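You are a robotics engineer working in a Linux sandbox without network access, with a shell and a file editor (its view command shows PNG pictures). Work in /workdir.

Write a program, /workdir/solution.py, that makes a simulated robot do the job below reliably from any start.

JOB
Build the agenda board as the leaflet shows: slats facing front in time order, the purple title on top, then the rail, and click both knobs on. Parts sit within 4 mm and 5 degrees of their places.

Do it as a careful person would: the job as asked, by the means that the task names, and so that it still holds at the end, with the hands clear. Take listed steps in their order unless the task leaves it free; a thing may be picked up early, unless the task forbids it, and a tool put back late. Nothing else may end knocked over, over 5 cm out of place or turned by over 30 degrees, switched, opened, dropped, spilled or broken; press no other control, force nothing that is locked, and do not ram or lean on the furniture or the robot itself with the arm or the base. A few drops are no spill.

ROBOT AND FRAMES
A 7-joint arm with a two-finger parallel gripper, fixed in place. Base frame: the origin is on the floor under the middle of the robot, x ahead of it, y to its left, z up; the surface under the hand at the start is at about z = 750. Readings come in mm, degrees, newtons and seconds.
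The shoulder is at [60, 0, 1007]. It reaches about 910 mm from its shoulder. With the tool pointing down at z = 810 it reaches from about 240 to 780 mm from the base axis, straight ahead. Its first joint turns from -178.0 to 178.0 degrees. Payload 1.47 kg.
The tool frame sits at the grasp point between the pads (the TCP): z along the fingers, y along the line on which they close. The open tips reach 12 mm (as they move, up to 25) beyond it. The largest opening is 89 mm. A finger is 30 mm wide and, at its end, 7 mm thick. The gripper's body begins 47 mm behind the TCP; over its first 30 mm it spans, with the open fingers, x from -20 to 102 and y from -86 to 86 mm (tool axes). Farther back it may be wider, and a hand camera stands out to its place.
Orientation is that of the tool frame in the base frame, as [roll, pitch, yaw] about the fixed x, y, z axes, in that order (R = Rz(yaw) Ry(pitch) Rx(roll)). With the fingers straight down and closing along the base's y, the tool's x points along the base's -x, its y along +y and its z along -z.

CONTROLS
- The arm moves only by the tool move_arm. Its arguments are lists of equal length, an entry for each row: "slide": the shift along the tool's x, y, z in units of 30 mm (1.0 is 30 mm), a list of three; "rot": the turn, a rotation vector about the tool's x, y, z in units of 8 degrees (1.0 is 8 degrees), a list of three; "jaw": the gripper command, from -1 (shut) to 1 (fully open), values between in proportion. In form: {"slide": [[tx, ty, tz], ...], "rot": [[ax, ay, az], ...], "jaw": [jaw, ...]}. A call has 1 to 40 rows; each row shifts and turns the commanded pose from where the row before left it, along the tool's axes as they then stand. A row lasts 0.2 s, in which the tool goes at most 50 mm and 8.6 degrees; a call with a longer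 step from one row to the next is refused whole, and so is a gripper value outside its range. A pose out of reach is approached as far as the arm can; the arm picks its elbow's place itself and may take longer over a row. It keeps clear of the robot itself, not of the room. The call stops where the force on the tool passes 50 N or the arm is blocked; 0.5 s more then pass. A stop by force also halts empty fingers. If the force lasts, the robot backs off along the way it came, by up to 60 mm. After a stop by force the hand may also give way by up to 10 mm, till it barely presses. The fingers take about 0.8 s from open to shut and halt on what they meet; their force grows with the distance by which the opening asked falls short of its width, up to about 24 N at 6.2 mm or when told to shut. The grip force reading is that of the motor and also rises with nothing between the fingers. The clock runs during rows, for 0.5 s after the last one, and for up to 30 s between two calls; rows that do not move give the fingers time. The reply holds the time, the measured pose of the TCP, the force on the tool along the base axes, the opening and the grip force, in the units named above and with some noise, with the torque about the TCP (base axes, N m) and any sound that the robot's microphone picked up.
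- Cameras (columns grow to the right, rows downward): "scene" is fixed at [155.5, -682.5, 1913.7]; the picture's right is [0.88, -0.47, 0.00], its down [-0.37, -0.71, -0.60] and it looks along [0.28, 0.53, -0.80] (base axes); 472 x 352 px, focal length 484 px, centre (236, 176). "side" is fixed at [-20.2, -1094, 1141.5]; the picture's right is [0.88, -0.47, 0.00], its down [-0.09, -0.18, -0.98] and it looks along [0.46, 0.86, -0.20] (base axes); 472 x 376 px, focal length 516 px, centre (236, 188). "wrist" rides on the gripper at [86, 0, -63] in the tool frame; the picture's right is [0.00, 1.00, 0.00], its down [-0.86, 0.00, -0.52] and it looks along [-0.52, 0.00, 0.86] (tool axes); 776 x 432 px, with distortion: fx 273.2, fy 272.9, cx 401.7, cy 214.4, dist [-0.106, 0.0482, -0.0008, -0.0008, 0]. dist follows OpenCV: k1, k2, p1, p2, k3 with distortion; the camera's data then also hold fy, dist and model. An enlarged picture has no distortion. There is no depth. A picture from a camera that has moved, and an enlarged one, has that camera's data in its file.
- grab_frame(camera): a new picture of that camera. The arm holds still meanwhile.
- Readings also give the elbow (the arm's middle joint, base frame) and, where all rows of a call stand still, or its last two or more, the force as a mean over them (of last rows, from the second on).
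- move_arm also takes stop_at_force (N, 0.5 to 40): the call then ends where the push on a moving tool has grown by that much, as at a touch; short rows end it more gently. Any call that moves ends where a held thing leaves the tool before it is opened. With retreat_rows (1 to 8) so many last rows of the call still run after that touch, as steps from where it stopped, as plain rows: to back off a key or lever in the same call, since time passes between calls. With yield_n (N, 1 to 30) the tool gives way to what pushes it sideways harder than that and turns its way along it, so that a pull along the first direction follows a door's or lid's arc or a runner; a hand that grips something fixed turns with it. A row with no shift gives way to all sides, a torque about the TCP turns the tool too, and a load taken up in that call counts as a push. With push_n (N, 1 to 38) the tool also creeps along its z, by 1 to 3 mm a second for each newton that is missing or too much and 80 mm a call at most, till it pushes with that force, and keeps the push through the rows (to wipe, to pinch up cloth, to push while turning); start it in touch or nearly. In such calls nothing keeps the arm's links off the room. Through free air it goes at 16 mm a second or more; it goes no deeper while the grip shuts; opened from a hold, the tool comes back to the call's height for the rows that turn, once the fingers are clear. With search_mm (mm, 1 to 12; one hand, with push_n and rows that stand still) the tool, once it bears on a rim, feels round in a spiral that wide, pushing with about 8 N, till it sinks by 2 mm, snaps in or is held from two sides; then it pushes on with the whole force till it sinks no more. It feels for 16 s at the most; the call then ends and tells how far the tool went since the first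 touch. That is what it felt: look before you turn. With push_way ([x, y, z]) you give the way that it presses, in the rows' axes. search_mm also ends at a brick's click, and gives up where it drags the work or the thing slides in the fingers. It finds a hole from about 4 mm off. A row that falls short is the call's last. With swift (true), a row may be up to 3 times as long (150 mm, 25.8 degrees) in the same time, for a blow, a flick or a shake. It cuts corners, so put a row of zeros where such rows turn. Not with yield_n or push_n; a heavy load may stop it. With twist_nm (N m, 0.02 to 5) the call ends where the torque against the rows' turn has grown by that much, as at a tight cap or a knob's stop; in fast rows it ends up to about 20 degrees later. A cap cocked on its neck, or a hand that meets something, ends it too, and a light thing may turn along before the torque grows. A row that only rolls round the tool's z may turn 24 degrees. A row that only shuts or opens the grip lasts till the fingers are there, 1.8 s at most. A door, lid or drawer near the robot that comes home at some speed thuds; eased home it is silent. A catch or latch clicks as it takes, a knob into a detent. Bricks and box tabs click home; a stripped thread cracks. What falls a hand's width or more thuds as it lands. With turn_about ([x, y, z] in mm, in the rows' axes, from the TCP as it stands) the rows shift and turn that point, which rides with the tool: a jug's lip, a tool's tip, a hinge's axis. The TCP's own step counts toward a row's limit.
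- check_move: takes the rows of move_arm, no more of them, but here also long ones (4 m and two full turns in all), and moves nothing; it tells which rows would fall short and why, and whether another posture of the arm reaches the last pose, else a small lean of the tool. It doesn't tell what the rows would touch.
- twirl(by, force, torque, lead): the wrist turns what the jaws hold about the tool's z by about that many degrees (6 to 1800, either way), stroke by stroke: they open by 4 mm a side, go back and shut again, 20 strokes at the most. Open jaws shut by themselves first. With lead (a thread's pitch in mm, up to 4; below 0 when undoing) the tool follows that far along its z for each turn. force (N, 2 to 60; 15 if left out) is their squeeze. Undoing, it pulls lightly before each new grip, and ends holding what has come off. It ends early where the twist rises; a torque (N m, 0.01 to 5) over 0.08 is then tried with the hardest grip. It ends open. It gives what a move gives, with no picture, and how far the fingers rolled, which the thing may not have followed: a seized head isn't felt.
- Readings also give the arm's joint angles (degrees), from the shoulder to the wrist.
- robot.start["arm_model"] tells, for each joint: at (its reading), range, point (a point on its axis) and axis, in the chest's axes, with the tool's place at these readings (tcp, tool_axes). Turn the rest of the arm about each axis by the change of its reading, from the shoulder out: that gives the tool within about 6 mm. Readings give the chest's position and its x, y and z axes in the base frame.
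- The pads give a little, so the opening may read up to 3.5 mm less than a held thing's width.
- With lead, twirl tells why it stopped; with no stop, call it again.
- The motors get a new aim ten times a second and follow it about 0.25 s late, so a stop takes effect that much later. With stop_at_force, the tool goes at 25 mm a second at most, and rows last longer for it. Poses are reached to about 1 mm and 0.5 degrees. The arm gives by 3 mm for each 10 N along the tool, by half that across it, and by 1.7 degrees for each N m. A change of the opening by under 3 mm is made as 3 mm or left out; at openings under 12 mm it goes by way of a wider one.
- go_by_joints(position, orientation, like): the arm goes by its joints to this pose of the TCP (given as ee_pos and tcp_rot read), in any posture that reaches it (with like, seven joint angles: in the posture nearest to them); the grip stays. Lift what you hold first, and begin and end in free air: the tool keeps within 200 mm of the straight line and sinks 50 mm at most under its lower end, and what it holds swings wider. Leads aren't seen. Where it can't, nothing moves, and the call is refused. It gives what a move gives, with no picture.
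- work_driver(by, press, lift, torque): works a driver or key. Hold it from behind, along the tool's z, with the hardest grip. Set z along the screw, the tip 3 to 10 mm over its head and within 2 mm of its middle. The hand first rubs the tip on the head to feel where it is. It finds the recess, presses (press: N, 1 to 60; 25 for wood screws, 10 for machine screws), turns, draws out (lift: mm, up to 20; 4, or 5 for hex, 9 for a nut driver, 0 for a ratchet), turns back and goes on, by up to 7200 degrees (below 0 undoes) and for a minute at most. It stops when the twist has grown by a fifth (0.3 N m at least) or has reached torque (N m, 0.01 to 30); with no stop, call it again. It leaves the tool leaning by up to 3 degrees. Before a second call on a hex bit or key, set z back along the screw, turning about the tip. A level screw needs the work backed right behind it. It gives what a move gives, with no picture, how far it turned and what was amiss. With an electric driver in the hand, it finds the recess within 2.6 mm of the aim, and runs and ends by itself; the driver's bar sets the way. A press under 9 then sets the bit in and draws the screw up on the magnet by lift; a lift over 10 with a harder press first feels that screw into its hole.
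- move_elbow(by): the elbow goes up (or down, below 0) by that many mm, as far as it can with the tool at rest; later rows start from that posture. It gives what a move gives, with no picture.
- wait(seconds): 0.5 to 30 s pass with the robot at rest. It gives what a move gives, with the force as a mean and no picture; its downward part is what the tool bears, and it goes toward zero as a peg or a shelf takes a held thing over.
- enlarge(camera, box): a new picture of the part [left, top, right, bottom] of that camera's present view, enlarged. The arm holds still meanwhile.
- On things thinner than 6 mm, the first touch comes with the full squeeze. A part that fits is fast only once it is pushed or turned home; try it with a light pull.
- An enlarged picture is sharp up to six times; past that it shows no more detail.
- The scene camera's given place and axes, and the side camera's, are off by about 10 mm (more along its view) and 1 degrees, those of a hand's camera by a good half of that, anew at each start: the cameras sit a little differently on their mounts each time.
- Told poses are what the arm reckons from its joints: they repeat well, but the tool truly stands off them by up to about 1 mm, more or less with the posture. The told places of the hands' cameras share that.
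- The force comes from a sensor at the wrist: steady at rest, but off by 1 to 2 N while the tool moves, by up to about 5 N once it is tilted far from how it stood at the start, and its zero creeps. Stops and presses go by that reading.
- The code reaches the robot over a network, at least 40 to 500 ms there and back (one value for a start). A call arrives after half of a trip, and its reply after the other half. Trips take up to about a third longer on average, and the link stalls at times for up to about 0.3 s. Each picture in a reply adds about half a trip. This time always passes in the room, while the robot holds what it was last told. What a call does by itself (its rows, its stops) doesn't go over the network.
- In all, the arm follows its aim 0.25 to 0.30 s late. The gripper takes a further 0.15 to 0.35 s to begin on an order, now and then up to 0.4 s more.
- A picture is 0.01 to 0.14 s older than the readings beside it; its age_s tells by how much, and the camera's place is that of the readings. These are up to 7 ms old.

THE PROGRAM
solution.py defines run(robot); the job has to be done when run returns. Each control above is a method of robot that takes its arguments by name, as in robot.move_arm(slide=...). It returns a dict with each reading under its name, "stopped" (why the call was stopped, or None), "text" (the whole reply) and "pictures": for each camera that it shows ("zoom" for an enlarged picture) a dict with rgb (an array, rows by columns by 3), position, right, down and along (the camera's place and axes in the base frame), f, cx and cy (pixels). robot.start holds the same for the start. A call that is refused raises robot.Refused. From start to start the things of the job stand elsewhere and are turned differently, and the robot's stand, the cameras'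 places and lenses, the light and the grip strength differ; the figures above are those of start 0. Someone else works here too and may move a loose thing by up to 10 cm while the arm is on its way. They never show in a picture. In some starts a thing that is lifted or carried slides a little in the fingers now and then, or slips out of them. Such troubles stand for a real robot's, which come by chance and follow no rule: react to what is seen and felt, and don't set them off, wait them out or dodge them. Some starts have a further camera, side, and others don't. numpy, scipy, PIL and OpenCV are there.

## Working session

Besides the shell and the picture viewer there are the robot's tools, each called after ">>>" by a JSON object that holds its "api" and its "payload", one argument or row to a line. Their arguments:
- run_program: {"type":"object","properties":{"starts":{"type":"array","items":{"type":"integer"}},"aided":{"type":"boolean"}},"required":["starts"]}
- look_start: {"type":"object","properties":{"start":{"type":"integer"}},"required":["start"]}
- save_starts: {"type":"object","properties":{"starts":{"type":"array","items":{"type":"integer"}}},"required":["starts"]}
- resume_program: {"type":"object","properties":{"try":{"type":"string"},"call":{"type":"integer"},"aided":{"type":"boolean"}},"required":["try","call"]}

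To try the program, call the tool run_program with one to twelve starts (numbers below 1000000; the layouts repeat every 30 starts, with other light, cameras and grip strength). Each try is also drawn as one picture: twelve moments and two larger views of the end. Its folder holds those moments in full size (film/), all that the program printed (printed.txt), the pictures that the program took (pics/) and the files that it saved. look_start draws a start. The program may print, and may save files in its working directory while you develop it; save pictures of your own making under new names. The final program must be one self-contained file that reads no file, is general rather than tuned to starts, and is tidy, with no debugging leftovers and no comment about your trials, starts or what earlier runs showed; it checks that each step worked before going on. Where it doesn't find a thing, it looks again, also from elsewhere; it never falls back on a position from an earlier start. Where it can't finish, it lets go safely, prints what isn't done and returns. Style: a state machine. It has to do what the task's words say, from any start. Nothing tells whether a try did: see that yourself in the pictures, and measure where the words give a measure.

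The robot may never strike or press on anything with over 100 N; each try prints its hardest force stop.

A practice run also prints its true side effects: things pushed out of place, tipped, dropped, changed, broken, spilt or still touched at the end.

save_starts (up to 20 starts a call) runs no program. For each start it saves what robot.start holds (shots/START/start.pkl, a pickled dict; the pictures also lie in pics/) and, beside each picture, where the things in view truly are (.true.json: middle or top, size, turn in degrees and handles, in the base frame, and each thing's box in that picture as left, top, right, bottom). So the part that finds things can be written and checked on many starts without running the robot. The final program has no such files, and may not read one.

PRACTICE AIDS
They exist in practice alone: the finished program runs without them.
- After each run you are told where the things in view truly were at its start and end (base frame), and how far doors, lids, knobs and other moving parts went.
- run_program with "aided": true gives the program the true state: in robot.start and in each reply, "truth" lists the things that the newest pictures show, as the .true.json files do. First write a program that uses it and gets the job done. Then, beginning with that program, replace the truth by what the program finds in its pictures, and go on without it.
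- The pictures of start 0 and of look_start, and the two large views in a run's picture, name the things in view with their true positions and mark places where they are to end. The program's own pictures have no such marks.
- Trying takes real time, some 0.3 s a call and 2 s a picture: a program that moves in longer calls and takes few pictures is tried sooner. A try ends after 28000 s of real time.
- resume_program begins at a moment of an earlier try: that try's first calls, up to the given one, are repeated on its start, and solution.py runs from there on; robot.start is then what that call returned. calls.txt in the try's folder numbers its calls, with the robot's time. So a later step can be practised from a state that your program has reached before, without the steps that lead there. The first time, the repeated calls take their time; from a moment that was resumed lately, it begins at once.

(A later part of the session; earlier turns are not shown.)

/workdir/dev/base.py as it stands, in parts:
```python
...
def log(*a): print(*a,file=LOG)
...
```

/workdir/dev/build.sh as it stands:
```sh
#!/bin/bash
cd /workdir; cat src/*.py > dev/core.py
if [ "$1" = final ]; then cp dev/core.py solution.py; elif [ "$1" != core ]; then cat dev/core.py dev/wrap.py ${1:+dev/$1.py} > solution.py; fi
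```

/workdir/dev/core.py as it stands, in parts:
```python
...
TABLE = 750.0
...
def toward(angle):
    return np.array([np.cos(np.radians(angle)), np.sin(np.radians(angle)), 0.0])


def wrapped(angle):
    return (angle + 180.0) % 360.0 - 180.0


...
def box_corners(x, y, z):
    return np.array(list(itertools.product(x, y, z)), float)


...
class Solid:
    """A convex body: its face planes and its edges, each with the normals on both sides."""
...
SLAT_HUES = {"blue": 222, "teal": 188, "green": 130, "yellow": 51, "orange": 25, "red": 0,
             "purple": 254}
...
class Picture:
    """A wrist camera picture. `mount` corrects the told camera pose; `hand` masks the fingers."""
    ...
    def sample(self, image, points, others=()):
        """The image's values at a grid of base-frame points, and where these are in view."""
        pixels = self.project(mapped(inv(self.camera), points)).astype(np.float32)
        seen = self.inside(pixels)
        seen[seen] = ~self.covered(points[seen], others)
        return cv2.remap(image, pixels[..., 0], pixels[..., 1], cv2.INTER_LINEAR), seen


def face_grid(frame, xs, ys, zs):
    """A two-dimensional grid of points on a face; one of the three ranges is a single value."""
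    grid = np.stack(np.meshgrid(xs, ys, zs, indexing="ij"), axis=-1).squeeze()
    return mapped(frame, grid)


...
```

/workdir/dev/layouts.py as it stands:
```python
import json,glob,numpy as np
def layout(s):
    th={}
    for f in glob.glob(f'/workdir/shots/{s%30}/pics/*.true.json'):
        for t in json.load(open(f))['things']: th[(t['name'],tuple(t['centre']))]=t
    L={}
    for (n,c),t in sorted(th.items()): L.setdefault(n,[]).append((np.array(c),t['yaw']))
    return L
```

```bash
cd /workdir; ls src dev; cat > src/c_survey.py <<'E'


# -------------------------------------------------------------------------------- survey

WOOD_TINT = np.log([1.0, 0.91, 0.77])


def ramp(values, low, high):
    return np.clip((values - low) / (high - low), 0, 1).astype(np.float32)


def slat_colour(rgb, white, name):
    """How much each pixel looks like the named slat, from 0 to 1."""
    balanced = cv2.GaussianBlur(rgb.astype(np.float32), (0, 0), 0.7) / white.astype(np.float32)
    hue, saturation, value = cv2.cvtColor(balanced, cv2.COLOR_RGB2HSV).transpose(2, 0, 1)
    hues = np.array(list(SLAT_HUES.values()))
    width = min(28.0, 0.5 * np.sort(np.abs(wrapped(hues - SLAT_HUES[name])))[1])
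    least = {"orange": 0.55, "yellow": 0.48, "blue": 0.38}.get(name, 0.3)
    return (ramp(np.abs(wrapped(hue - SLAT_HUES[name])), width + 3, width - 5)
            * ramp(saturation, least - 0.06, least + 0.1) * ramp(value, 15, 35))


class Survey:
    """Plan views of the table from wide pictures, in which things are spotted by colour."""

    CELL = 2.0
    XS, YS = np.arange(230.0, 900.0, CELL), np.arange(-600.0, 740.0, CELL)

    def __init__(self, pictures, others=(), white=None):
        self.pictures, self.others = pictures, others
        self.tables = [self._table_tone(picture) for picture in pictures]
        if white is None:
            white = np.exp(np.mean(self.tables, axis=0) - WOOD_TINT)
        self.white = white / white.mean()

    def _grid(self, z):
        return face_grid(np.eye(4), self.XS, self.YS, [z])

    def _table_tone(self, picture):
        """The table's colour: the commonest warm tint on its plane."""
        rgb, seen = picture.sample(picture.rgb, self._grid(TABLE)[::4, ::4])
        tones = np.log(rgb[seen] + 8.0)
        warm = tones[:, 0] - tones[:, 2]
        return np.median(tones[warm >= np.percentile(warm, 40)], axis=0)

    def _look(self, picture, table, kind):
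        if kind in SLAT_HUES:
            return slat_colour(picture.rgb, self.white, kind)
        tones = np.log(cv2.GaussianBlur(picture.rgb.astype(np.float32), (0, 0), 0.7) + 8) - table
        warm, bright = tones[..., 0] - tones[..., 2], tones.mean(axis=-1)
        green = tones[..., 1] - (tones[..., 0] + tones[..., 2]) / 2
        plain = ramp(np.abs(green), 0.25, 0.15)
        if kind == "wood":
            return ramp(warm, 0.08, 0.25) * ramp(warm, 1.1, 0.8) * plain
        if kind == "metal":
            return ramp(warm, -0.06, -0.22) * ramp(warm, -0.9, -0.7) * ramp(bright, -0.9, -0.6) * plain
        if kind == "dark":
            return ramp(bright, -0.25, -0.6) * ramp(warm, 0.0, -0.15) * plain
        if kind == "black":
            return ramp(bright, -0.55, -0.95) * ramp(warm, 0.35, 0.15)
        return np.maximum(ramp(np.abs(warm), 0.15, 0.3), ramp(bright, -0.6, -0.9))

    def plan(self, kind, z):
        """How much each cell at that height looks like the kind in all pictures that show it."""
        grid = self._grid(z)
        look, known = np.ones(grid.shape[:2], np.float32), np.zeros(grid.shape[:2], bool)
        for picture, table in zip(self.pictures, self.tables):
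            values, seen = picture.sample(self._look(picture, table, kind), grid, self.others)
            look[seen] = np.minimum(look, values)[seen]
            known |= seen
        return look * known, known.astype(np.float32)

    def spot(self, kind, z, length, width, rim, least=0.25):
        """Places (x, y, yaw, score) of patches of the kind and of that size, the best first."""
        look, known = self.plan(kind, z)
        half = int((np.hypot(length, width) / 2 + rim + 4) / self.CELL)
        dx, dy = np.mgrid[-half:half + 1, -half:half + 1] * self.CELL
        best, turns = np.zeros(look.shape), np.zeros(look.shape)
        step = 180.0 if length == width else np.degrees(max(8.0, width / 6) / length)
        for yaw in np.arange(0.0, 180.0, step):
            cos, sin = toward(yaw)[:2]
            out = np.maximum(np.abs(dx * cos + dy * sin) - length / 2,
                             np.abs(dy * cos - dx * sin) - width / 2)
            if length == width:
                out = np.hypot(dx, dy) - length / 2
            means = []
            for area in (out < 0, (out > 4) & (out < 4 + rim)):
                kernel = (area / area.sum()).astype(np.float32)
                total, share = (cv2.filter2D(image, -1, kernel, borderType=cv2.BORDER_CONSTANT)
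                                for image in (look, known))
                means.append(total / np.maximum(share, 0.8))
            score = means[0] - 1.2 * means[1]
            turns[score > best] = yaw
            best = np.maximum(best, score)
        places = []
        while best.max() > least and len(places) < 5:
            row, column = np.unravel_index(best.argmax(), best.shape)
            places.append((self.XS[row], self.YS[column], turns[row, column], best[row, column]))
            cv2.circle(best, (int(column), int(row)), int(max(0.4 * length, 24) / self.CELL), 0, -1)
        return places

    def clutter(self, near):
        """Points for whatever lies on the table around a place, the thing there left out."""
        grid = self._grid(TABLE + 15)[::3, ::3]
        away = norm(grid[..., :2] - near[:2], axis=-1)
        return grid[(self.plan("any", TABLE + 15)[0][::3, ::3] > 0.5) & (away > 26) & (away < 150)]
E
dev/build.sh core; cat > dev/t2.py <<'E'
from core import *
from layouts import layout
import pickle,time,sys
F=[Solid(box_corners((-17,17),(s*40,s*90),(-60,16))) for s in(1,-1)]+[Solid(box_corners((-40,40),(-90,90),(-150,-45)))]
for s in range(int(sys.argv[1]),int(sys.argv[2])):
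    d=pickle.load(open(f'../shots/{s}/start.pkl','rb')); L=layout(s)
    T=np.eye(4); T[:3,:3]=Rotation.from_euler('xyz',d['tcp_rot'],degrees=True).as_matrix(); T[:3,3]=d['ee_pos']
    pic=Picture(d['pictures']['wrist'],np.eye(4),[(f,T) for f in F]); t=time.time(); sv=Survey([pic]); out=[]
    a,b=L['grooved post']; L['block']=[((a[0]+b[0])/2,a[1])]
    for n,args in [('agenda plinth',('dark',772,270,110,14)),('block',('wood',780,110,60,12)),('top rail',('metal',772,248,22,10)),('black knob',('black',765,24,24,16))]+[(c+' slat',(c,772,200,12,10)) for c in SLAT_HUES]:
        pl=sv.spot(*args,least=0.1)
        for c,y in L[n]:
            if not pic.sample(pic.rgb,c[None,None]+0.)[1].all(): continue
            e=[np.hypot(p[0]-c[0],p[1]-c[1]) for p in pl]
            if not e or min(e)>25: out.append(f'{n[:8]}:MISS({min(e+[999]):.0f})'); continue
            k=int(np.argmin(e))
            if k>len(L[n])-1 or e[k]>13 or pl[k][3]<.3: out.append(f'{n[:8]}:#{k} e{e[k]:.0f} s{pl[k][3]:.2f}')
    print(s,f'{time.time()-t:.1f}s',' | '.join(out))
E
cd dev; python3 t2.py 0 30
```

```text
dev:
base.py
build.sh
cams.py
core.py
layouts.py
m1.py
m2.py
meas.py
mont.py
reach.py
summ.py
t1.py
tile.py

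src:
a_geometry.py
b_vision.py
Still running in the background as job /tmp/bash_jobs.1000/14999687d6fe (pid 1743).
```

```bash
cd /workdir; J=/tmp/bash_jobs.1000/14999687d6fe; cat $J/rc 2>/dev/null; tail -n 32 $J/stdout; tail -n 5 $J/stderr; ls src; ps aux --sort=-%cpu | head -4 | cut -c1-160
```

```text
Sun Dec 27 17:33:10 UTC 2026
dev:
base.py
build.sh
cams.py
core.py
layouts.py
m1.py
m2.py
meas.py
mont.py
reach.py
summ.py
t1.py
tile.py

src:
a_geometry.py
b_vision.py
a_geometry.py
b_vision.py
c_survey.py
USER       PID %CPU %MEM    VSZ   RSS TTY      STAT START   TIME COMMAND
root      1755  0.3  0.0      0     0 ?        I    17:33   0:03 [kdamond.0]
```

```bash
kill -- -1743 2>/dev/null; kill 1751 2>/dev/null; sleep 1; ps aux | grep -c "t2.py"; cd /workdir; ls; cat dev/build.sh; cat src/a_geometry.py
```

```text
1
dev
pics
runs
shots
solution.py
src
start0
tmp
#!/bin/bash
cd /workdir; cat src/*.py > dev/core.py
if [ "$1" = final ]; then cp dev/core.py solution.py; elif [ "$1" != core ]; then cat dev/core.py dev/wrap.py ${1:+dev/$1.py} > solution.py; fi
"""Builds the agenda board: two posts, seven slats, the top rail and two knobs.

Everything is found with the wrist camera: roughly by colour and outline in a plan view of
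the table, then exactly by fitting the part's edges in an enlarged picture. A state machine
takes each part through FIND, PICK, CARRY, INSERT and CHECK, and goes back to FIND when a
step did not work. Lengths are mm, angles degrees, poses 4x4 matrices in the base frame.
"""
import itertools
from dataclasses import dataclass, field

import cv2
import numpy as np
from numpy.linalg import inv, norm
from scipy.ndimage import map_coordinates
from scipy.spatial import ConvexHull
from scipy.spatial.transform import Rotation

TABLE = 750.0
UP = np.array([0.0, 0.0, 1.0])


# ------------------------------------------------------------------------------ geometry

def pose(position=(0, 0, 0), turn=(0, 0, 0)):
    """A pose from a position and a rotation vector."""
    result = np.eye(4)
    result[:3, :3] = Rotation.from_rotvec(turn, degrees=True).as_matrix()
    result[:3, 3] = position
    return result


def level(x=0.0, y=0.0, z=0.0, yaw=0.0):
    return pose((x, y, z), (0, 0, yaw))


def pitched(angle):
    return pose(turn=(0, angle, 0))


def rolled(angle):
    return pose(turn=(angle, 0, 0))


def nudge(change):
    """A pose from six numbers: three shifts and three turns."""
    return pose(change[:3], change[3:6])


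def raised(frame, height):
    return level(z=height) @ frame


def mapped(frame, points):
    return np.asarray(points, float) @ frame[:3, :3].T + frame[:3, 3]


def turn_of(frame):
    return Rotation.from_matrix(frame[:3, :3]).as_rotvec(degrees=True)


def bearing(vector):
    return np.degrees(np.arctan2(vector[1], vector[0]))


def toward(angle):
    return np.array([np.cos(np.radians(angle)), np.sin(np.radians(angle)), 0.0])


def wrapped(angle):
    return (angle + 180.0) % 360.0 - 180.0


def difference(first, second):
    """Distance and angle between two poses."""
    step = inv(first) @ second
    return norm(step[:3, 3]), norm(turn_of(step))


def box_corners(x, y, z):
    return np.array(list(itertools.product(x, y, z)), float)


def lathe_corners(profile, x=0.0, facets=24):
    return np.array([radius * toward(angle) + (x, 0, z) for radius, z in profile
                     for angle in np.arange(facets) * 360.0 / facets])


class Solid:
    """A convex body: its face planes and its edges, each with the normals on both sides."""

    def __init__(self, corners):
        hull = ConvexHull(corners)
        self.corners = corners
        self.planes = np.unique(hull.equations.round(6), axis=0)
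        normals = hull.equations[:, :3]
        self.edges = [(*corners[np.delete(hull.simplices[face], k)], normals[face], normals[other])
                      for face, others in enumerate(hull.neighbors)
                      for k, other in enumerate(others)
                      if other > face and normals[face] @ normals[other] < 0.9999]

    def heights(self, points):
        return points @ self.planes[:, :3].T + self.planes[:, 3]

    def hides(self, eye, points):
        """Which points lie behind the body, as seen from the eye."""
        near, far = self.heights(eye) + 0.1, self.heights(points) + 0.1
        crossing = near / np.where(near == far, 1e-9, near - far)
        enters = np.where((near > 0) & (far <= 0), crossing, 0.0).max(axis=1)
        leaves = np.where((near <= 0) & (far > 0), crossing, 1.0).min(axis=1)
        return (enters < leaves) & ~((near > 0) & (far > 0)).any(axis=1)


class Shape:
    """Convex bodies joined to one part, with sample points along the edges that may show."""

    def __init__(self, bodies, lines=(), spacing=4.0, creases=True):
        self.solids = [Solid(corners) for corners in bodies]
        self.corners = np.vstack(bodies)
        self.low, self.high = self.corners.min(axis=0), self.corners.max(axis=0)
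        self.middle = (self.low + self.high) / 2
        self.creases = creases
        groups = [self._sample(lines, spacing)] if lines else []
        for solid in self.solids:
            samples = self._sample(solid.edges, spacing)
            for other in self.solids:
                if other is not solid:
                    samples = samples[other.heights(samples[:, 0]).max(axis=1) > 0.05]
            groups.append(samples)
        self.points, self.tangents, self.left, self.right = np.vstack(groups).transpose(1, 0, 2)
        cells = np.unique(np.round(self.points / 6.0), axis=0, return_index=True)[1]
        self.cloud = np.vstack([self.points[cells], box_corners(*zip(self.low, self.high))
                                if len(bodies[0]) == 8 and len(bodies) == 1 else self.points[:0]])

    @staticmethod
    def _sample(edges, spacing):
        samples = []
        for start, end, left, right in edges:
            length = norm(end - start)
            count = max(1, int(length / spacing), min(8, int(length / 0.8)) if length > 4 else 0)
            for share in (np.arange(count) + 1) / (count + 1):
                samples.append([start + share * (end - start), (end - start) / length, left, right])
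        return np.array(samples)

    def showing(self, eye):
        """Which samples lie on the outline or on a clearly seen crease."""
        rays = eye - self.points
        rays /= norm(rays, axis=1, keepdims=True)
        left, right = (rays * self.left).sum(axis=1), (rays * self.right).sum(axis=1)
        shown = (left > 0) != (right > 0)
        if self.creases:
            sharp = (self.left * self.right).sum(axis=1) < 0.5
            shown |= sharp & (np.minimum(left, right) > 0.15)
        for solid in self.solids:
            shown[shown] &= ~solid.hides(eye, self.points[shown])
        return shown


# ------------------------------------------------------------------------------- the kit
# Each part has its origin in the middle of its underside, x along it and its front at -y.

PLINTH_HEIGHT = 36.0
SOCKET_X, SOCKET_FLOOR = 106.0, 7.5
POST_HEIGHT, PIN_HEIGHT, PIN_X = 198.0, 18.0, -4.0
POST_TOP = SOCKET_FLOOR + POST_HEIGHT
HOLE_X = SOCKET_X - PIN_X
SLAT_HEIGHT, RAIL_HEIGHT, KNOB_HEIGHT = 24.0, 8.0, 26.0
BLOCK_SOCKET_X, HOLDER_FLOOR, REST_HEIGHT = 30.0, 6.0, 14.0

# The slats from the bottom up, as the leaflet shows them, with their hues.
SLAT_HUES = {"blue": 222, "teal": 188, "green": 130, "yellow": 51, "orange": 25, "red": 0,
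             "purple": 254}


def groove_lip(side):
    section = [(2.9, 0), (9, 0), (9, POST_HEIGHT), (5.9, POST_HEIGHT), (2.9, POST_HEIGHT - 6)]
    return np.array([(x, side * y, z) for x in (5, 12) for y, z in section], float)


def hole_rim(x, radius, z):
    ring = lathe_corners([(radius, z)], x)
    return [(start, end, UP, -UP) for start, end in zip(ring, np.roll(ring, 1, axis=0))]


PLINTH = Shape([np.vstack([box_corners((-135, 135), (-55, 55), (0, 20)),
                           box_corners((-135, 135), (-28, 28), (PLINTH_HEIGHT,))])], creases=False)
BLOCK = Shape([box_corners((-55, 55), (-30, 30), (0, 36))])
POST = Shape([box_corners((-12, 5), (-9, 9), (0, POST_HEIGHT)), groove_lip(1), groove_lip(-1),
              lathe_corners([(4, POST_HEIGHT), (4, POST_HEIGHT + 13),
                             (2, POST_HEIGHT + PIN_HEIGHT)], PIN_X, 12)], spacing=5.0)
SLAT = Shape([box_corners((-100, 100), (-2.5, 2.5), (0, SLAT_HEIGHT))])
RAIL = Shape([box_corners((-124, 124), (-11, 11), (0, RAIL_HEIGHT))],
             hole_rim(HOLE_X, 5.2, RAIL_HEIGHT) + hole_rim(-HOLE_X, 5.2, RAIL_HEIGHT))
KNOB = Shape([lathe_corners([(11, 0), (11, 14)]),
              lathe_corners([(11, 13), (12.5, 16), (12.5, 21), (7, KNOB_HEIGHT)])], creases=False)
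```

```bash
cd /workdir; cat src/b_vision.py; cat src/c_survey.py; cat dev/t2.py; cat dev/layouts.py
```

```text
# -------------------------------------------------------------------------------- vision

class Picture:
    """A wrist camera picture. `mount` corrects the told camera pose; `hand` masks the fingers."""

    def __init__(self, data, mount, hand=()):
        self.rgb = np.ascontiguousarray(data["rgb"])
        self.told = np.eye(4)
        axes = np.column_stack([data["right"], data["down"], data["along"]])
        self.told[:3, :3] = Rotation.from_matrix(axes).as_matrix()
        self.told[:3, 3] = data["position"]
        self.camera = self.told @ mount
        self.focal = np.array([data["f"], data.get("fy", data["f"])])
        self.centre = np.array([data["cx"], data["cy"]]) - 0.5
        self.distortion = data.get("dist")
        self.size = np.array(self.rgb.shape[1::-1])
        self.hand = list(hand)
        self.tones = cv2.GaussianBlur(np.log(self.rgb.astype(np.float32) + 25), (0, 0), 0.8)

    def project(self, points):
        """Pixels of points in the camera's frame; what is out of view lands outside."""
        plane = np.clip(points[..., :2] / np.maximum(points[..., 2:], 1e-3), -3, 3)
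        if self.distortion is not None:
            k1, k2, p1, p2 = self.distortion[:4]
            x, y = plane[..., 0], plane[..., 1]
            r2 = x * x + y * y
            gain = 1 + k1 * r2 + k2 * r2 * r2
            plane = np.stack([x * gain + 2 * p1 * x * y + p2 * (r2 + 2 * x * x),
                              y * gain + 2 * p2 * x * y + p1 * (r2 + 2 * y * y)], axis=-1)
        return plane * self.focal + self.centre

    def inside(self, pixels, border=2.0):
        return ((pixels > border) & (pixels < self.size - 1 - border)).all(axis=-1)

    def covered(self, points, others=()):
        """Which base-frame points are behind the hand or behind other (solid, pose) pairs."""
        hidden = np.zeros(len(points), bool)
        for solid, frame in [*self.hand, *others]:
            back = inv(frame)
            hidden |= solid.hides(mapped(back, self.camera[:3, 3]), mapped(back, points))
        return hidden

    def sample(self, image, points, others=()):
        """The image's values at a grid of base-frame points, and where these are in view."""
        pixels = self.project(mapped(inv(self.camera), points)).astype(np.float32)
        seen = self.inside(pixels)
        seen[seen] = ~self.covered(points[seen], others)
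        return cv2.remap(image, pixels[..., 0], pixels[..., 1], cv2.INTER_LINEAR), seen


def face_grid(frame, xs, ys, zs):
    """A two-dimensional grid of points on a face; one of the three ranges is a single value."""
    grid = np.stack(np.meshgrid(xs, ys, zs, indexing="ij"), axis=-1).squeeze()
    return mapped(frame, grid)


class Sight:
    """The edges of one shape that one picture should show when the shape is near `frame`."""

    def __init__(self, picture, shape, frame, others=()):
        self.picture = picture
        shown = shape.showing(mapped(inv(frame), picture.camera[:3, 3]))
        points = mapped(frame, shape.points[shown])
        pixels = picture.project(mapped(inv(picture.camera), points))
        shown[shown] = picture.inside(pixels, 4) & ~picture.covered(points, others)
        self.points, self.tangents = shape.points[shown], shape.tangents[shown]

    def pixels(self, relative):
        """Where the samples fall, the edges' normals there, and the pixels per mm."""
        points = mapped(relative, self.points)
        pixels = self.picture.project(points)
        along = self.picture.project(points + 0.01 * self.tangents @ relative[:3, :3].T) - pixels
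        along /= norm(along, axis=1, keepdims=True) + 1e-12
        return pixels, along[:, ::-1] * (1, -1), self.picture.focal[0] / np.median(points[:, 2])

    def edges(self, relative, reach):
        """The picture's best edge within `reach` mm of each sample, and whether there is one."""
        pixels, normals, scale = self.pixels(relative)
        reach = np.clip(reach * scale, 2.5, 30)
        steps = np.arange(-reach - 1, reach + 1.01, 0.5)
        along = normals[:, ::-1] * (1, -1)
        grid = (pixels[:, None, None] + steps[:, None, None] * normals[:, None, None]
                + np.arange(-2, 3)[:, None] * along[:, None, None])
        profile = np.stack([map_coordinates(self.picture.tones[..., channel],
                                            [grid[..., 1], grid[..., 0]], order=1, mode="nearest")
                            for channel in range(3)], axis=-1).mean(axis=2)
        slope = norm(profile[:, 2:] - profile[:, :-2], axis=-1)
        before, peak, after, steps = slope[:, :-2], slope[:, 1:-1], slope[:, 2:], steps[2:-2]
        merit = ((peak >= before) & (peak >= after)) * np.sqrt(peak) * np.exp(-(steps / reach) ** 2)
        best = np.arange(len(merit)), merit.argmax(axis=1)
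        bend = np.minimum(before[best] - 2 * peak[best] + after[best], -1e-9)
        offsets = steps[best[1]] + np.clip(0.25 * (before[best] - after[best]) / bend, -0.5, 0.5)
        clear = (merit[best] > 0) & (peak[best] > 0.025)
        return pixels + offsets[:, None] * normals, normals, clear, scale

    def support(self, relative):
        """The share of the samples that lie right on an edge of the picture."""
        if len(self.points) < 12:
            return 0.0
        found, normals, clear, scale = self.edges(relative, 0.8)
        misses = np.abs(((self.pixels(relative)[0] - found) * normals).sum(axis=1))
        return float(np.mean(clear & (misses < max(0.8, 0.25 * scale))))

    def scores(self, relatives, step, tones):
        """How well each of many poses puts the samples on edges of `tones`, to `step` mm."""
        _, normals, scale = self.pixels(relatives[len(relatives) // 2])
        blur = max(1.0, 0.45 * step * scale)
        soft = cv2.GaussianBlur(tones, (0, 0), blur).reshape(*tones.shape[:2], -1)
        dy, dx = np.gradient(soft * blur, axis=(0, 1))
        tensor = np.stack([dx * dx, 2 * dx * dy, dy * dy], axis=-1).sum(axis=2)
        keep = np.linspace(0, len(normals) - 1, min(160, len(normals))).astype(int)
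        nx, ny = normals[keep].T
        across, lengthwise = np.c_[nx * nx, nx * ny, ny * ny], np.c_[ny * ny, -nx * ny, nx * nx]
        scores = []
        for batch in np.array_split(relatives, len(relatives) // 2000 + 1):
            points = self.points[keep] @ batch[:, :3, :3].transpose(0, 2, 1) + batch[:, None, :3, 3]
            pixels = self.picture.project(points)
            column, row = np.clip(np.rint(pixels), 0, self.picture.size - 1).astype(int).T
            local = tensor[row.T, column.T]
            strength = np.sqrt(np.maximum((local * (across - 2 * lengthwise)).sum(axis=-1), 0))
            scores.append((self.picture.inside(pixels) * strength / (strength + 0.04)).mean(axis=1))
        return np.concatenate(scores)


def refine(sights, relatives, sigma, start=None, reaches=(2.5, 1.5, 1.0, 0.6, 0.4)):
    """Robust least squares: the parameters for which `relatives(parameters)`, the poses of
    the sights' shapes in their cameras, fit the pictures. `sigma` is their prior spread."""
    sigma = np.maximum(sigma, 1e-6)
    values = np.zeros(len(sigma)) if start is None else np.array(start, float)
    free = np.flatnonzero(sigma > 1e-5)
    for reach in reaches:
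        found = [sight.edges(relative, reach) for sight, relative in zip(sights, relatives(values))]

        def misses(trial):
            return np.concatenate([
                ((sight.picture.project(mapped(relative, sight.points)) - pixels) * normals)
                .sum(axis=1)[clear]
                for sight, relative, (pixels, normals, clear, _)
                in zip(sights, relatives(trial), found)])

        slack = np.concatenate([np.full(clear.sum(), max(0.6, 0.3 * reach * scale))
                                for _, _, clear, scale in found])
        now = misses(values)
        slopes = np.column_stack([(misses(values + 0.01 * np.eye(len(values))[k]) - now) / 0.01
                                  for k in free])
        for _ in range(4):
            weights = 0.5 / (1 + (now / slack) ** 2) ** 2
            normal = slopes.T @ (slopes * weights[:, None]) + np.diag(sigma[free] ** -2)
            values[free] -= np.linalg.solve(
                normal, slopes.T @ (weights * now) + values[free] / sigma[free] ** 2)
            now = misses(values)
    return values


def locate(pictures, shape, guess, span, sigma, others=(), pivot=None, tones=None):
    """The shape's pose near `guess`, and the share of its edges that the pictures confirm.

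    Both `span` (how far to search) and `sigma` (how freely to fit) give three shifts and three
    turns in the axes of `pivot`, by default level at the shape's middle. `tones` may turn a
    picture into an image in which only this shape stands out."""
    if pivot is None:
        pivot = level(*mapped(guess, shape.middle))
    lever = inv(pivot) @ guess
    sights = [Sight(picture, shape, guess, others) for picture in pictures]
    sights = [sight for sight in sights if len(sight.points) >= 12]
    if not sights:
        return guess, 0.0
    arm = np.percentile(norm(mapped(lever, sights[0].points), axis=1), 80)
    travel = np.array(span) * np.repeat([1, np.radians(arm)], 3)
    step = 1.2
    while np.prod(2 * np.ceil(travel / step) + 1) > 16000:
        step *= 1.1
    changes = np.array(list(itertools.product(*[
        np.linspace(-reach, reach, 2 * int(np.ceil(way / step)) + 1)
        for reach, way in zip(span, travel)])))
    trials = np.tile(np.eye(4), (len(changes), 1, 1))
    trials[:, :3, :3] = Rotation.from_rotvec(changes[:, 3:], degrees=True).as_matrix()
    trials[:, :3, 3] = changes[:, :3]
    scores = sum(sight.scores(inv(sight.picture.camera) @ pivot @ trials @ lever, step,
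                              tones(sight.picture) if tones else sight.picture.tones)
                 for sight in sights)
    best = guess, 0.0
    for _ in range(1 if tones else 3):
        values = changes[scores.argmax()]
        scores[np.abs((changes - values) * travel / np.maximum(span, 1e-9)).max(axis=1)
               < 2.5 * step] = -1
        for reaches in ((1.5 * step, step, 1.0), (1.0, 0.6, 0.4)):
            frame = pivot @ nudge(values) @ lever
            sights = [Sight(picture, shape, frame, others) for picture in pictures]
            sights = [sight for sight in sights if len(sight.points) >= 12]
            if sights:
                values = refine(sights, lambda change: [
                    inv(sight.picture.camera) @ pivot @ nudge(change) @ lever for sight in sights],
                    sigma, values, reaches)
        frame = pivot @ nudge(values) @ lever
        support = np.mean([sight.support(inv(sight.picture.camera) @ frame)
                           for sight in sights] or [0.0])
        if support > best[1] + 0.03:
            best = frame, support
        if scores.max() < 0:
            break
    return best


def calibrate(pictures, plinth, others):
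    """The correction of the camera's mount under which all pictures show one plinth."""
    mount = inv(pictures[0].told) @ pictures[0].camera
    count = len(pictures)
    sigma = [6, 6, 6, 1, 1, 1, 8, 8, 0.4, 0, 0, 3] + [0.25] * (3 * count)

    def relatives(values):
        return [inv(picture.told @ mount @ nudge(values[:6]))
                @ pose(values[12 + 3 * k:15 + 3 * k]) @ plinth @ nudge(values[6:12])
                for k, picture in enumerate(pictures)]

    values = None
    for reaches in ((14, 10, 7, 5, 3), (3, 1.5, 1.0, 0.6, 0.6)):
        sights = [Sight(picture, PLINTH, plinth if values is None else plinth @ nudge(values[6:12]),
                        others) for picture in pictures]
        values = refine(sights, relatives, sigma, values, reaches)
        for picture in pictures:
            picture.camera = picture.told @ mount @ nudge(values[:6])
    support = min(sight.support(relative) for sight, relative in zip(sights, relatives(values)))
    return mount @ nudge(values[:6]), plinth @ nudge(values[6:12]), support


# -------------------------------------------------------------------------------- survey

WOOD_TINT = np.log([1.0, 0.91, 0.77])


def ramp(values, low, high):
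    return np.clip((values - low) / (high - low), 0, 1).astype(np.float32)


def slat_colour(rgb, white, name):
    """How much each pixel looks like the named slat, from 0 to 1."""
    balanced = cv2.GaussianBlur(rgb.astype(np.float32), (0, 0), 0.7) / white.astype(np.float32)
    hue, saturation, value = cv2.cvtColor(balanced, cv2.COLOR_RGB2HSV).transpose(2, 0, 1)
    hues = np.array(list(SLAT_HUES.values()))
    width = min(28.0, 0.5 * np.sort(np.abs(wrapped(hues - SLAT_HUES[name])))[1])
    least = {"orange": 0.55, "yellow": 0.48, "blue": 0.38}.get(name, 0.3)
    return (ramp(np.abs(wrapped(hue - SLAT_HUES[name])), width + 3, width - 5)
            * ramp(saturation, least - 0.06, least + 0.1) * ramp(value, 15, 35))


class Survey:
    """Plan views of the table from wide pictures, in which things are spotted by colour."""

    CELL = 2.0
    XS, YS = np.arange(230.0, 900.0, CELL), np.arange(-600.0, 740.0, CELL)

    def __init__(self, pictures, others=(), white=None):
        self.pictures, self.others = pictures, others
        self.tables = [self._table_tone(picture) for picture in pictures]
        if white is None:
            white = np.exp(np.mean(self.tables, axis=0) - WOOD_TINT)
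        self.white = white / white.mean()

    def _grid(self, z):
        return face_grid(np.eye(4), self.XS, self.YS, [z])

    def _table_tone(self, picture):
        """The table's colour: the commonest warm tint on its plane."""
        rgb, seen = picture.sample(picture.rgb, self._grid(TABLE)[::4, ::4])
        tones = np.log(rgb[seen] + 8.0)
        warm = tones[:, 0] - tones[:, 2]
        return np.median(tones[warm >= np.percentile(warm, 40)], axis=0)

    def _look(self, picture, table, kind):
        if kind in SLAT_HUES:
            return slat_colour(picture.rgb, self.white, kind)
        tones = np.log(cv2.GaussianBlur(picture.rgb.astype(np.float32), (0, 0), 0.7) + 8) - table
        warm, bright = tones[..., 0] - tones[..., 2], tones.mean(axis=-1)
        green = tones[..., 1] - (tones[..., 0] + tones[..., 2]) / 2
        plain = ramp(np.abs(green), 0.25, 0.15)
        if kind == "wood":
            return ramp(warm, 0.08, 0.25) * ramp(warm, 1.1, 0.8) * plain
        if kind == "metal":
            return ramp(warm, -0.06, -0.22) * ramp(warm, -0.9, -0.7) * ramp(bright, -0.9, -0.6) * plain
        if kind == "dark":
            return ramp(bright, -0.25, -0.6) * ramp(warm, 0.0, -0.15) * plain
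        if kind == "black":
            return ramp(bright, -0.55, -0.95) * ramp(warm, 0.35, 0.15)
        return np.maximum(ramp(np.abs(warm), 0.15, 0.3), ramp(bright, -0.6, -0.9))

    def plan(self, kind, z):
        """How much each cell at that height looks like the kind in all pictures that show it."""
        grid = self._grid(z)
        look, known = np.ones(grid.shape[:2], np.float32), np.zeros(grid.shape[:2], bool)
        for picture, table in zip(self.pictures, self.tables):
            values, seen = picture.sample(self._look(picture, table, kind), grid, self.others)
            look[seen] = np.minimum(look, values)[seen]
            known |= seen
        return look * known, known.astype(np.float32)

    def spot(self, kind, z, length, width, rim, least=0.25):
        """Places (x, y, yaw, score) of patches of the kind and of that size, the best first."""
        look, known = self.plan(kind, z)
        half = int((np.hypot(length, width) / 2 + rim + 4) / self.CELL)
        dx, dy = np.mgrid[-half:half + 1, -half:half + 1] * self.CELL
        best, turns = np.zeros(look.shape), np.zeros(look.shape)
        step = 180.0 if length == width else np.degrees(max(8.0, width / 6) / length)
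        for yaw in np.arange(0.0, 180.0, step):
            cos, sin = toward(yaw)[:2]
            out = np.maximum(np.abs(dx * cos + dy * sin) - length / 2,
                             np.abs(dy * cos - dx * sin) - width / 2)
            if length == width:
                out = np.hypot(dx, dy) - length / 2
            means = []
            for area in (out < 0, (out > 4) & (out < 4 + rim)):
                kernel = (area / area.sum()).astype(np.float32)
                total, share = (cv2.filter2D(image, -1, kernel, borderType=cv2.BORDER_CONSTANT)
                                for image in (look, known))
                means.append(total / np.maximum(share, 0.8))
            score = means[0] - 1.2 * means[1]
            turns[score > best] = yaw
            best = np.maximum(best, score)
        places = []
        while best.max() > least and len(places) < 5:
            row, column = np.unravel_index(best.argmax(), best.shape)
            places.append((self.XS[row], self.YS[column], turns[row, column], best[row, column]))
            cv2.circle(best, (int(column), int(row)), int(max(0.4 * length, 24) / self.CELL), 0, -1)
        return places

    def clutter(self, near):
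        """Points for whatever lies on the table around a place, the thing there left out."""
        grid = self._grid(TABLE + 15)[::3, ::3]
        away = norm(grid[..., :2] - near[:2], axis=-1)
        return grid[(self.plan("any", TABLE + 15)[0][::3, ::3] > 0.5) & (away > 26) & (away < 150)]
from core import *
from layouts import layout
import pickle,time,sys
F=[Solid(box_corners((-17,17),(s*40,s*90),(-60,16))) for s in(1,-1)]+[Solid(box_corners((-40,40),(-90,90),(-150,-45)))]
for s in range(int(sys.argv[1]),int(sys.argv[2])):
    d=pickle.load(open(f'../shots/{s}/start.pkl','rb')); L=layout(s)
    T=np.eye(4); T[:3,:3]=Rotation.from_euler('xyz',d['tcp_rot'],degrees=True).as_matrix(); T[:3,3]=d['ee_pos']
    pic=Picture(d['pictures']['wrist'],np.eye(4),[(f,T) for f in F]); t=time.time(); sv=Survey([pic]); out=[]
    a,b=L['grooved post']; L['block']=[((a[0]+b[0])/2,a[1])]
    for n,args in [('agenda plinth',('dark',772,270,110,14)),('block',('wood',780,110,60,12)),('top rail',('metal',772,248,22,10)),('black knob',('black',765,24,24,16))]+[(c+' slat',(c,772,200,12,10)) for c in SLAT_HUES]:
        pl=sv.spot(*args,least=0.1)
        for c,y in L[n]:
            if not pic.sample(pic.rgb,c[None,None]+0.)[1].all(): continue
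            e=[np.hypot(p[0]-c[0],p[1]-c[1]) for p in pl]
            if not e or min(e)>25: out.append(f'{n[:8]}:MISS({min(e+[999]):.0f})'); continue
            k=int(np.argmin(e))
            if k>len(L[n])-1 or e[k]>13 or pl[k][3]<.3: out.append(f'{n[:8]}:#{k} e{e[k]:.0f} s{pl[k][3]:.2f}')
    print(s,f'{time.time()-t:.1f}s',' | '.join(out))
import json,glob,numpy as np
def layout(s):
    th={}
    for f in glob.glob(f'/workdir/shots/{s%30}/pics/*.true.json'):
        for t in json.load(open(f))['things']: th[(t['name'],tuple(t['centre']))]=t
    L={}
    for (n,c),t in sorted(th.items()): L.setdefault(n,[]).append((np.array(c),t['yaw']))
    return L
```

```bash
cd /workdir/dev; cat /tmp/bash_jobs.1000/14999687d6fe/stdout | tail -40; ./build.sh core; timeout 100 python3 -u -m cProfile -s cumtime t2.py 0 1 | head -40
```

```text
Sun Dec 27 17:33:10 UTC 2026
dev:
base.py
build.sh
cams.py
core.py
layouts.py
m1.py
m2.py
meas.py
mont.py
reach.py
summ.py
t1.py
tile.py

src:
a_geometry.py
b_vision.py
0 67.3s black kn:#1 e14 s0.74
         558155 function calls (542944 primitive calls) in 68.397 seconds

   Ordered by: cumulative time

   ncalls  tottime  percall  cumtime  percall filename:lineno(function)
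    396/1    0.008    0.000   68.399   68.399 {built-in method builtins.exec}
        1    0.009    0.009   68.399   68.399 t2.py:1(<module>)
       11    2.789    0.254   67.246    6.113 core.py:493(spot)
     4404    0.047    0.000   60.303    0.014 core.py:509(<genexpr>)
     2936   60.256    0.021   60.256    0.021 {filter2D}
       11    0.015    0.001    3.925    0.357 core.py:483(plan)
       24    0.076    0.003    3.485    0.145 core.py:239(sample)
       24    0.037    0.002    2.925    0.122 core.py:231(covered)
       57    0.016    0.000    2.781    0.049 __init__.py:1(<module>)
       72    1.182    0.016    2.710    0.038 core.py:104(hides)
     1884    1.323    0.001    1.323    0.001 {method 'reduce' of 'numpy.ufunc' objects}
    490/2    0.005    0.000    1.064    0.532 <frozen importlib._bootstrap>:1349(_find_and_load)
    489/2    0.004    0.000    1.064    0.532 <frozen importlib._bootstrap>:1304(_find_and_load_unlocked)
    470/2    0.003    0.000    1.064    0.532 <frozen importlib._bootstrap>:911(_load_unlocked)
    382/2    0.002    0.000    1.063    0.532 <frozen importlib._bootstrap_external>:1017(exec_module)
   1163/6    0.004    0.000    1.063    0.177 <frozen importlib._bootstrap>:480(_call_with_frames_removed)
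        2    0.001    0.001    1.056    0.528 core.py:1(<module>)
   367/72    0.002    0.000    0.818    0.011 <frozen importlib._bootstrap>:1398(_handle_fromlist)
   465/40    0.001    0.000    0.805    0.020 {built-in method builtins.__import__}
        2    0.000    0.000    0.646    0.323 _support_alternative_backends.py:1(<module>)
6275/5251    0.004    0.000    0.506    0.000 {built-in method builtins.hasattr}
      155    0.001    0.000    0.505    0.003 {method 'max' of 'numpy.ndarray' objects}
      168    0.001    0.000    0.504    0.003 _methods.py:41(_amax)
       79    0.001    0.000    0.494    0.006 {method 'min' of 'numpy.ndarray' objects}
       92    0.000    0.000    0.493    0.005 _methods.py:45(_amin)
      158    0.395    0.002    0.395    0.002 core.py:101(heights)
      180    0.360    0.002    0.360    0.002 core.py:53(mapped)
    25/23    0.000    0.000    0.336    0.015 __init__.py:71(import_module)
    25/23    0.000    0.000    0.336    0.015 <frozen importlib._bootstrap>:1383(_gcd_import)
        1    0.000    0.000    0.323    0.323 _ndimage_api.py:1(<module>)
       11    0.087    0.008    0.311    0.028 core.py:466(_look)
        1    0.000    0.000    0.299    0.299 _interpolation.py:1(<module>)
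        1    0.000    0.000    0.286    0.286 _array_api.py:1(<module>)
      3/1    0.000    0.000    0.283    0.283 __init__.py:129(__getattr__)
```

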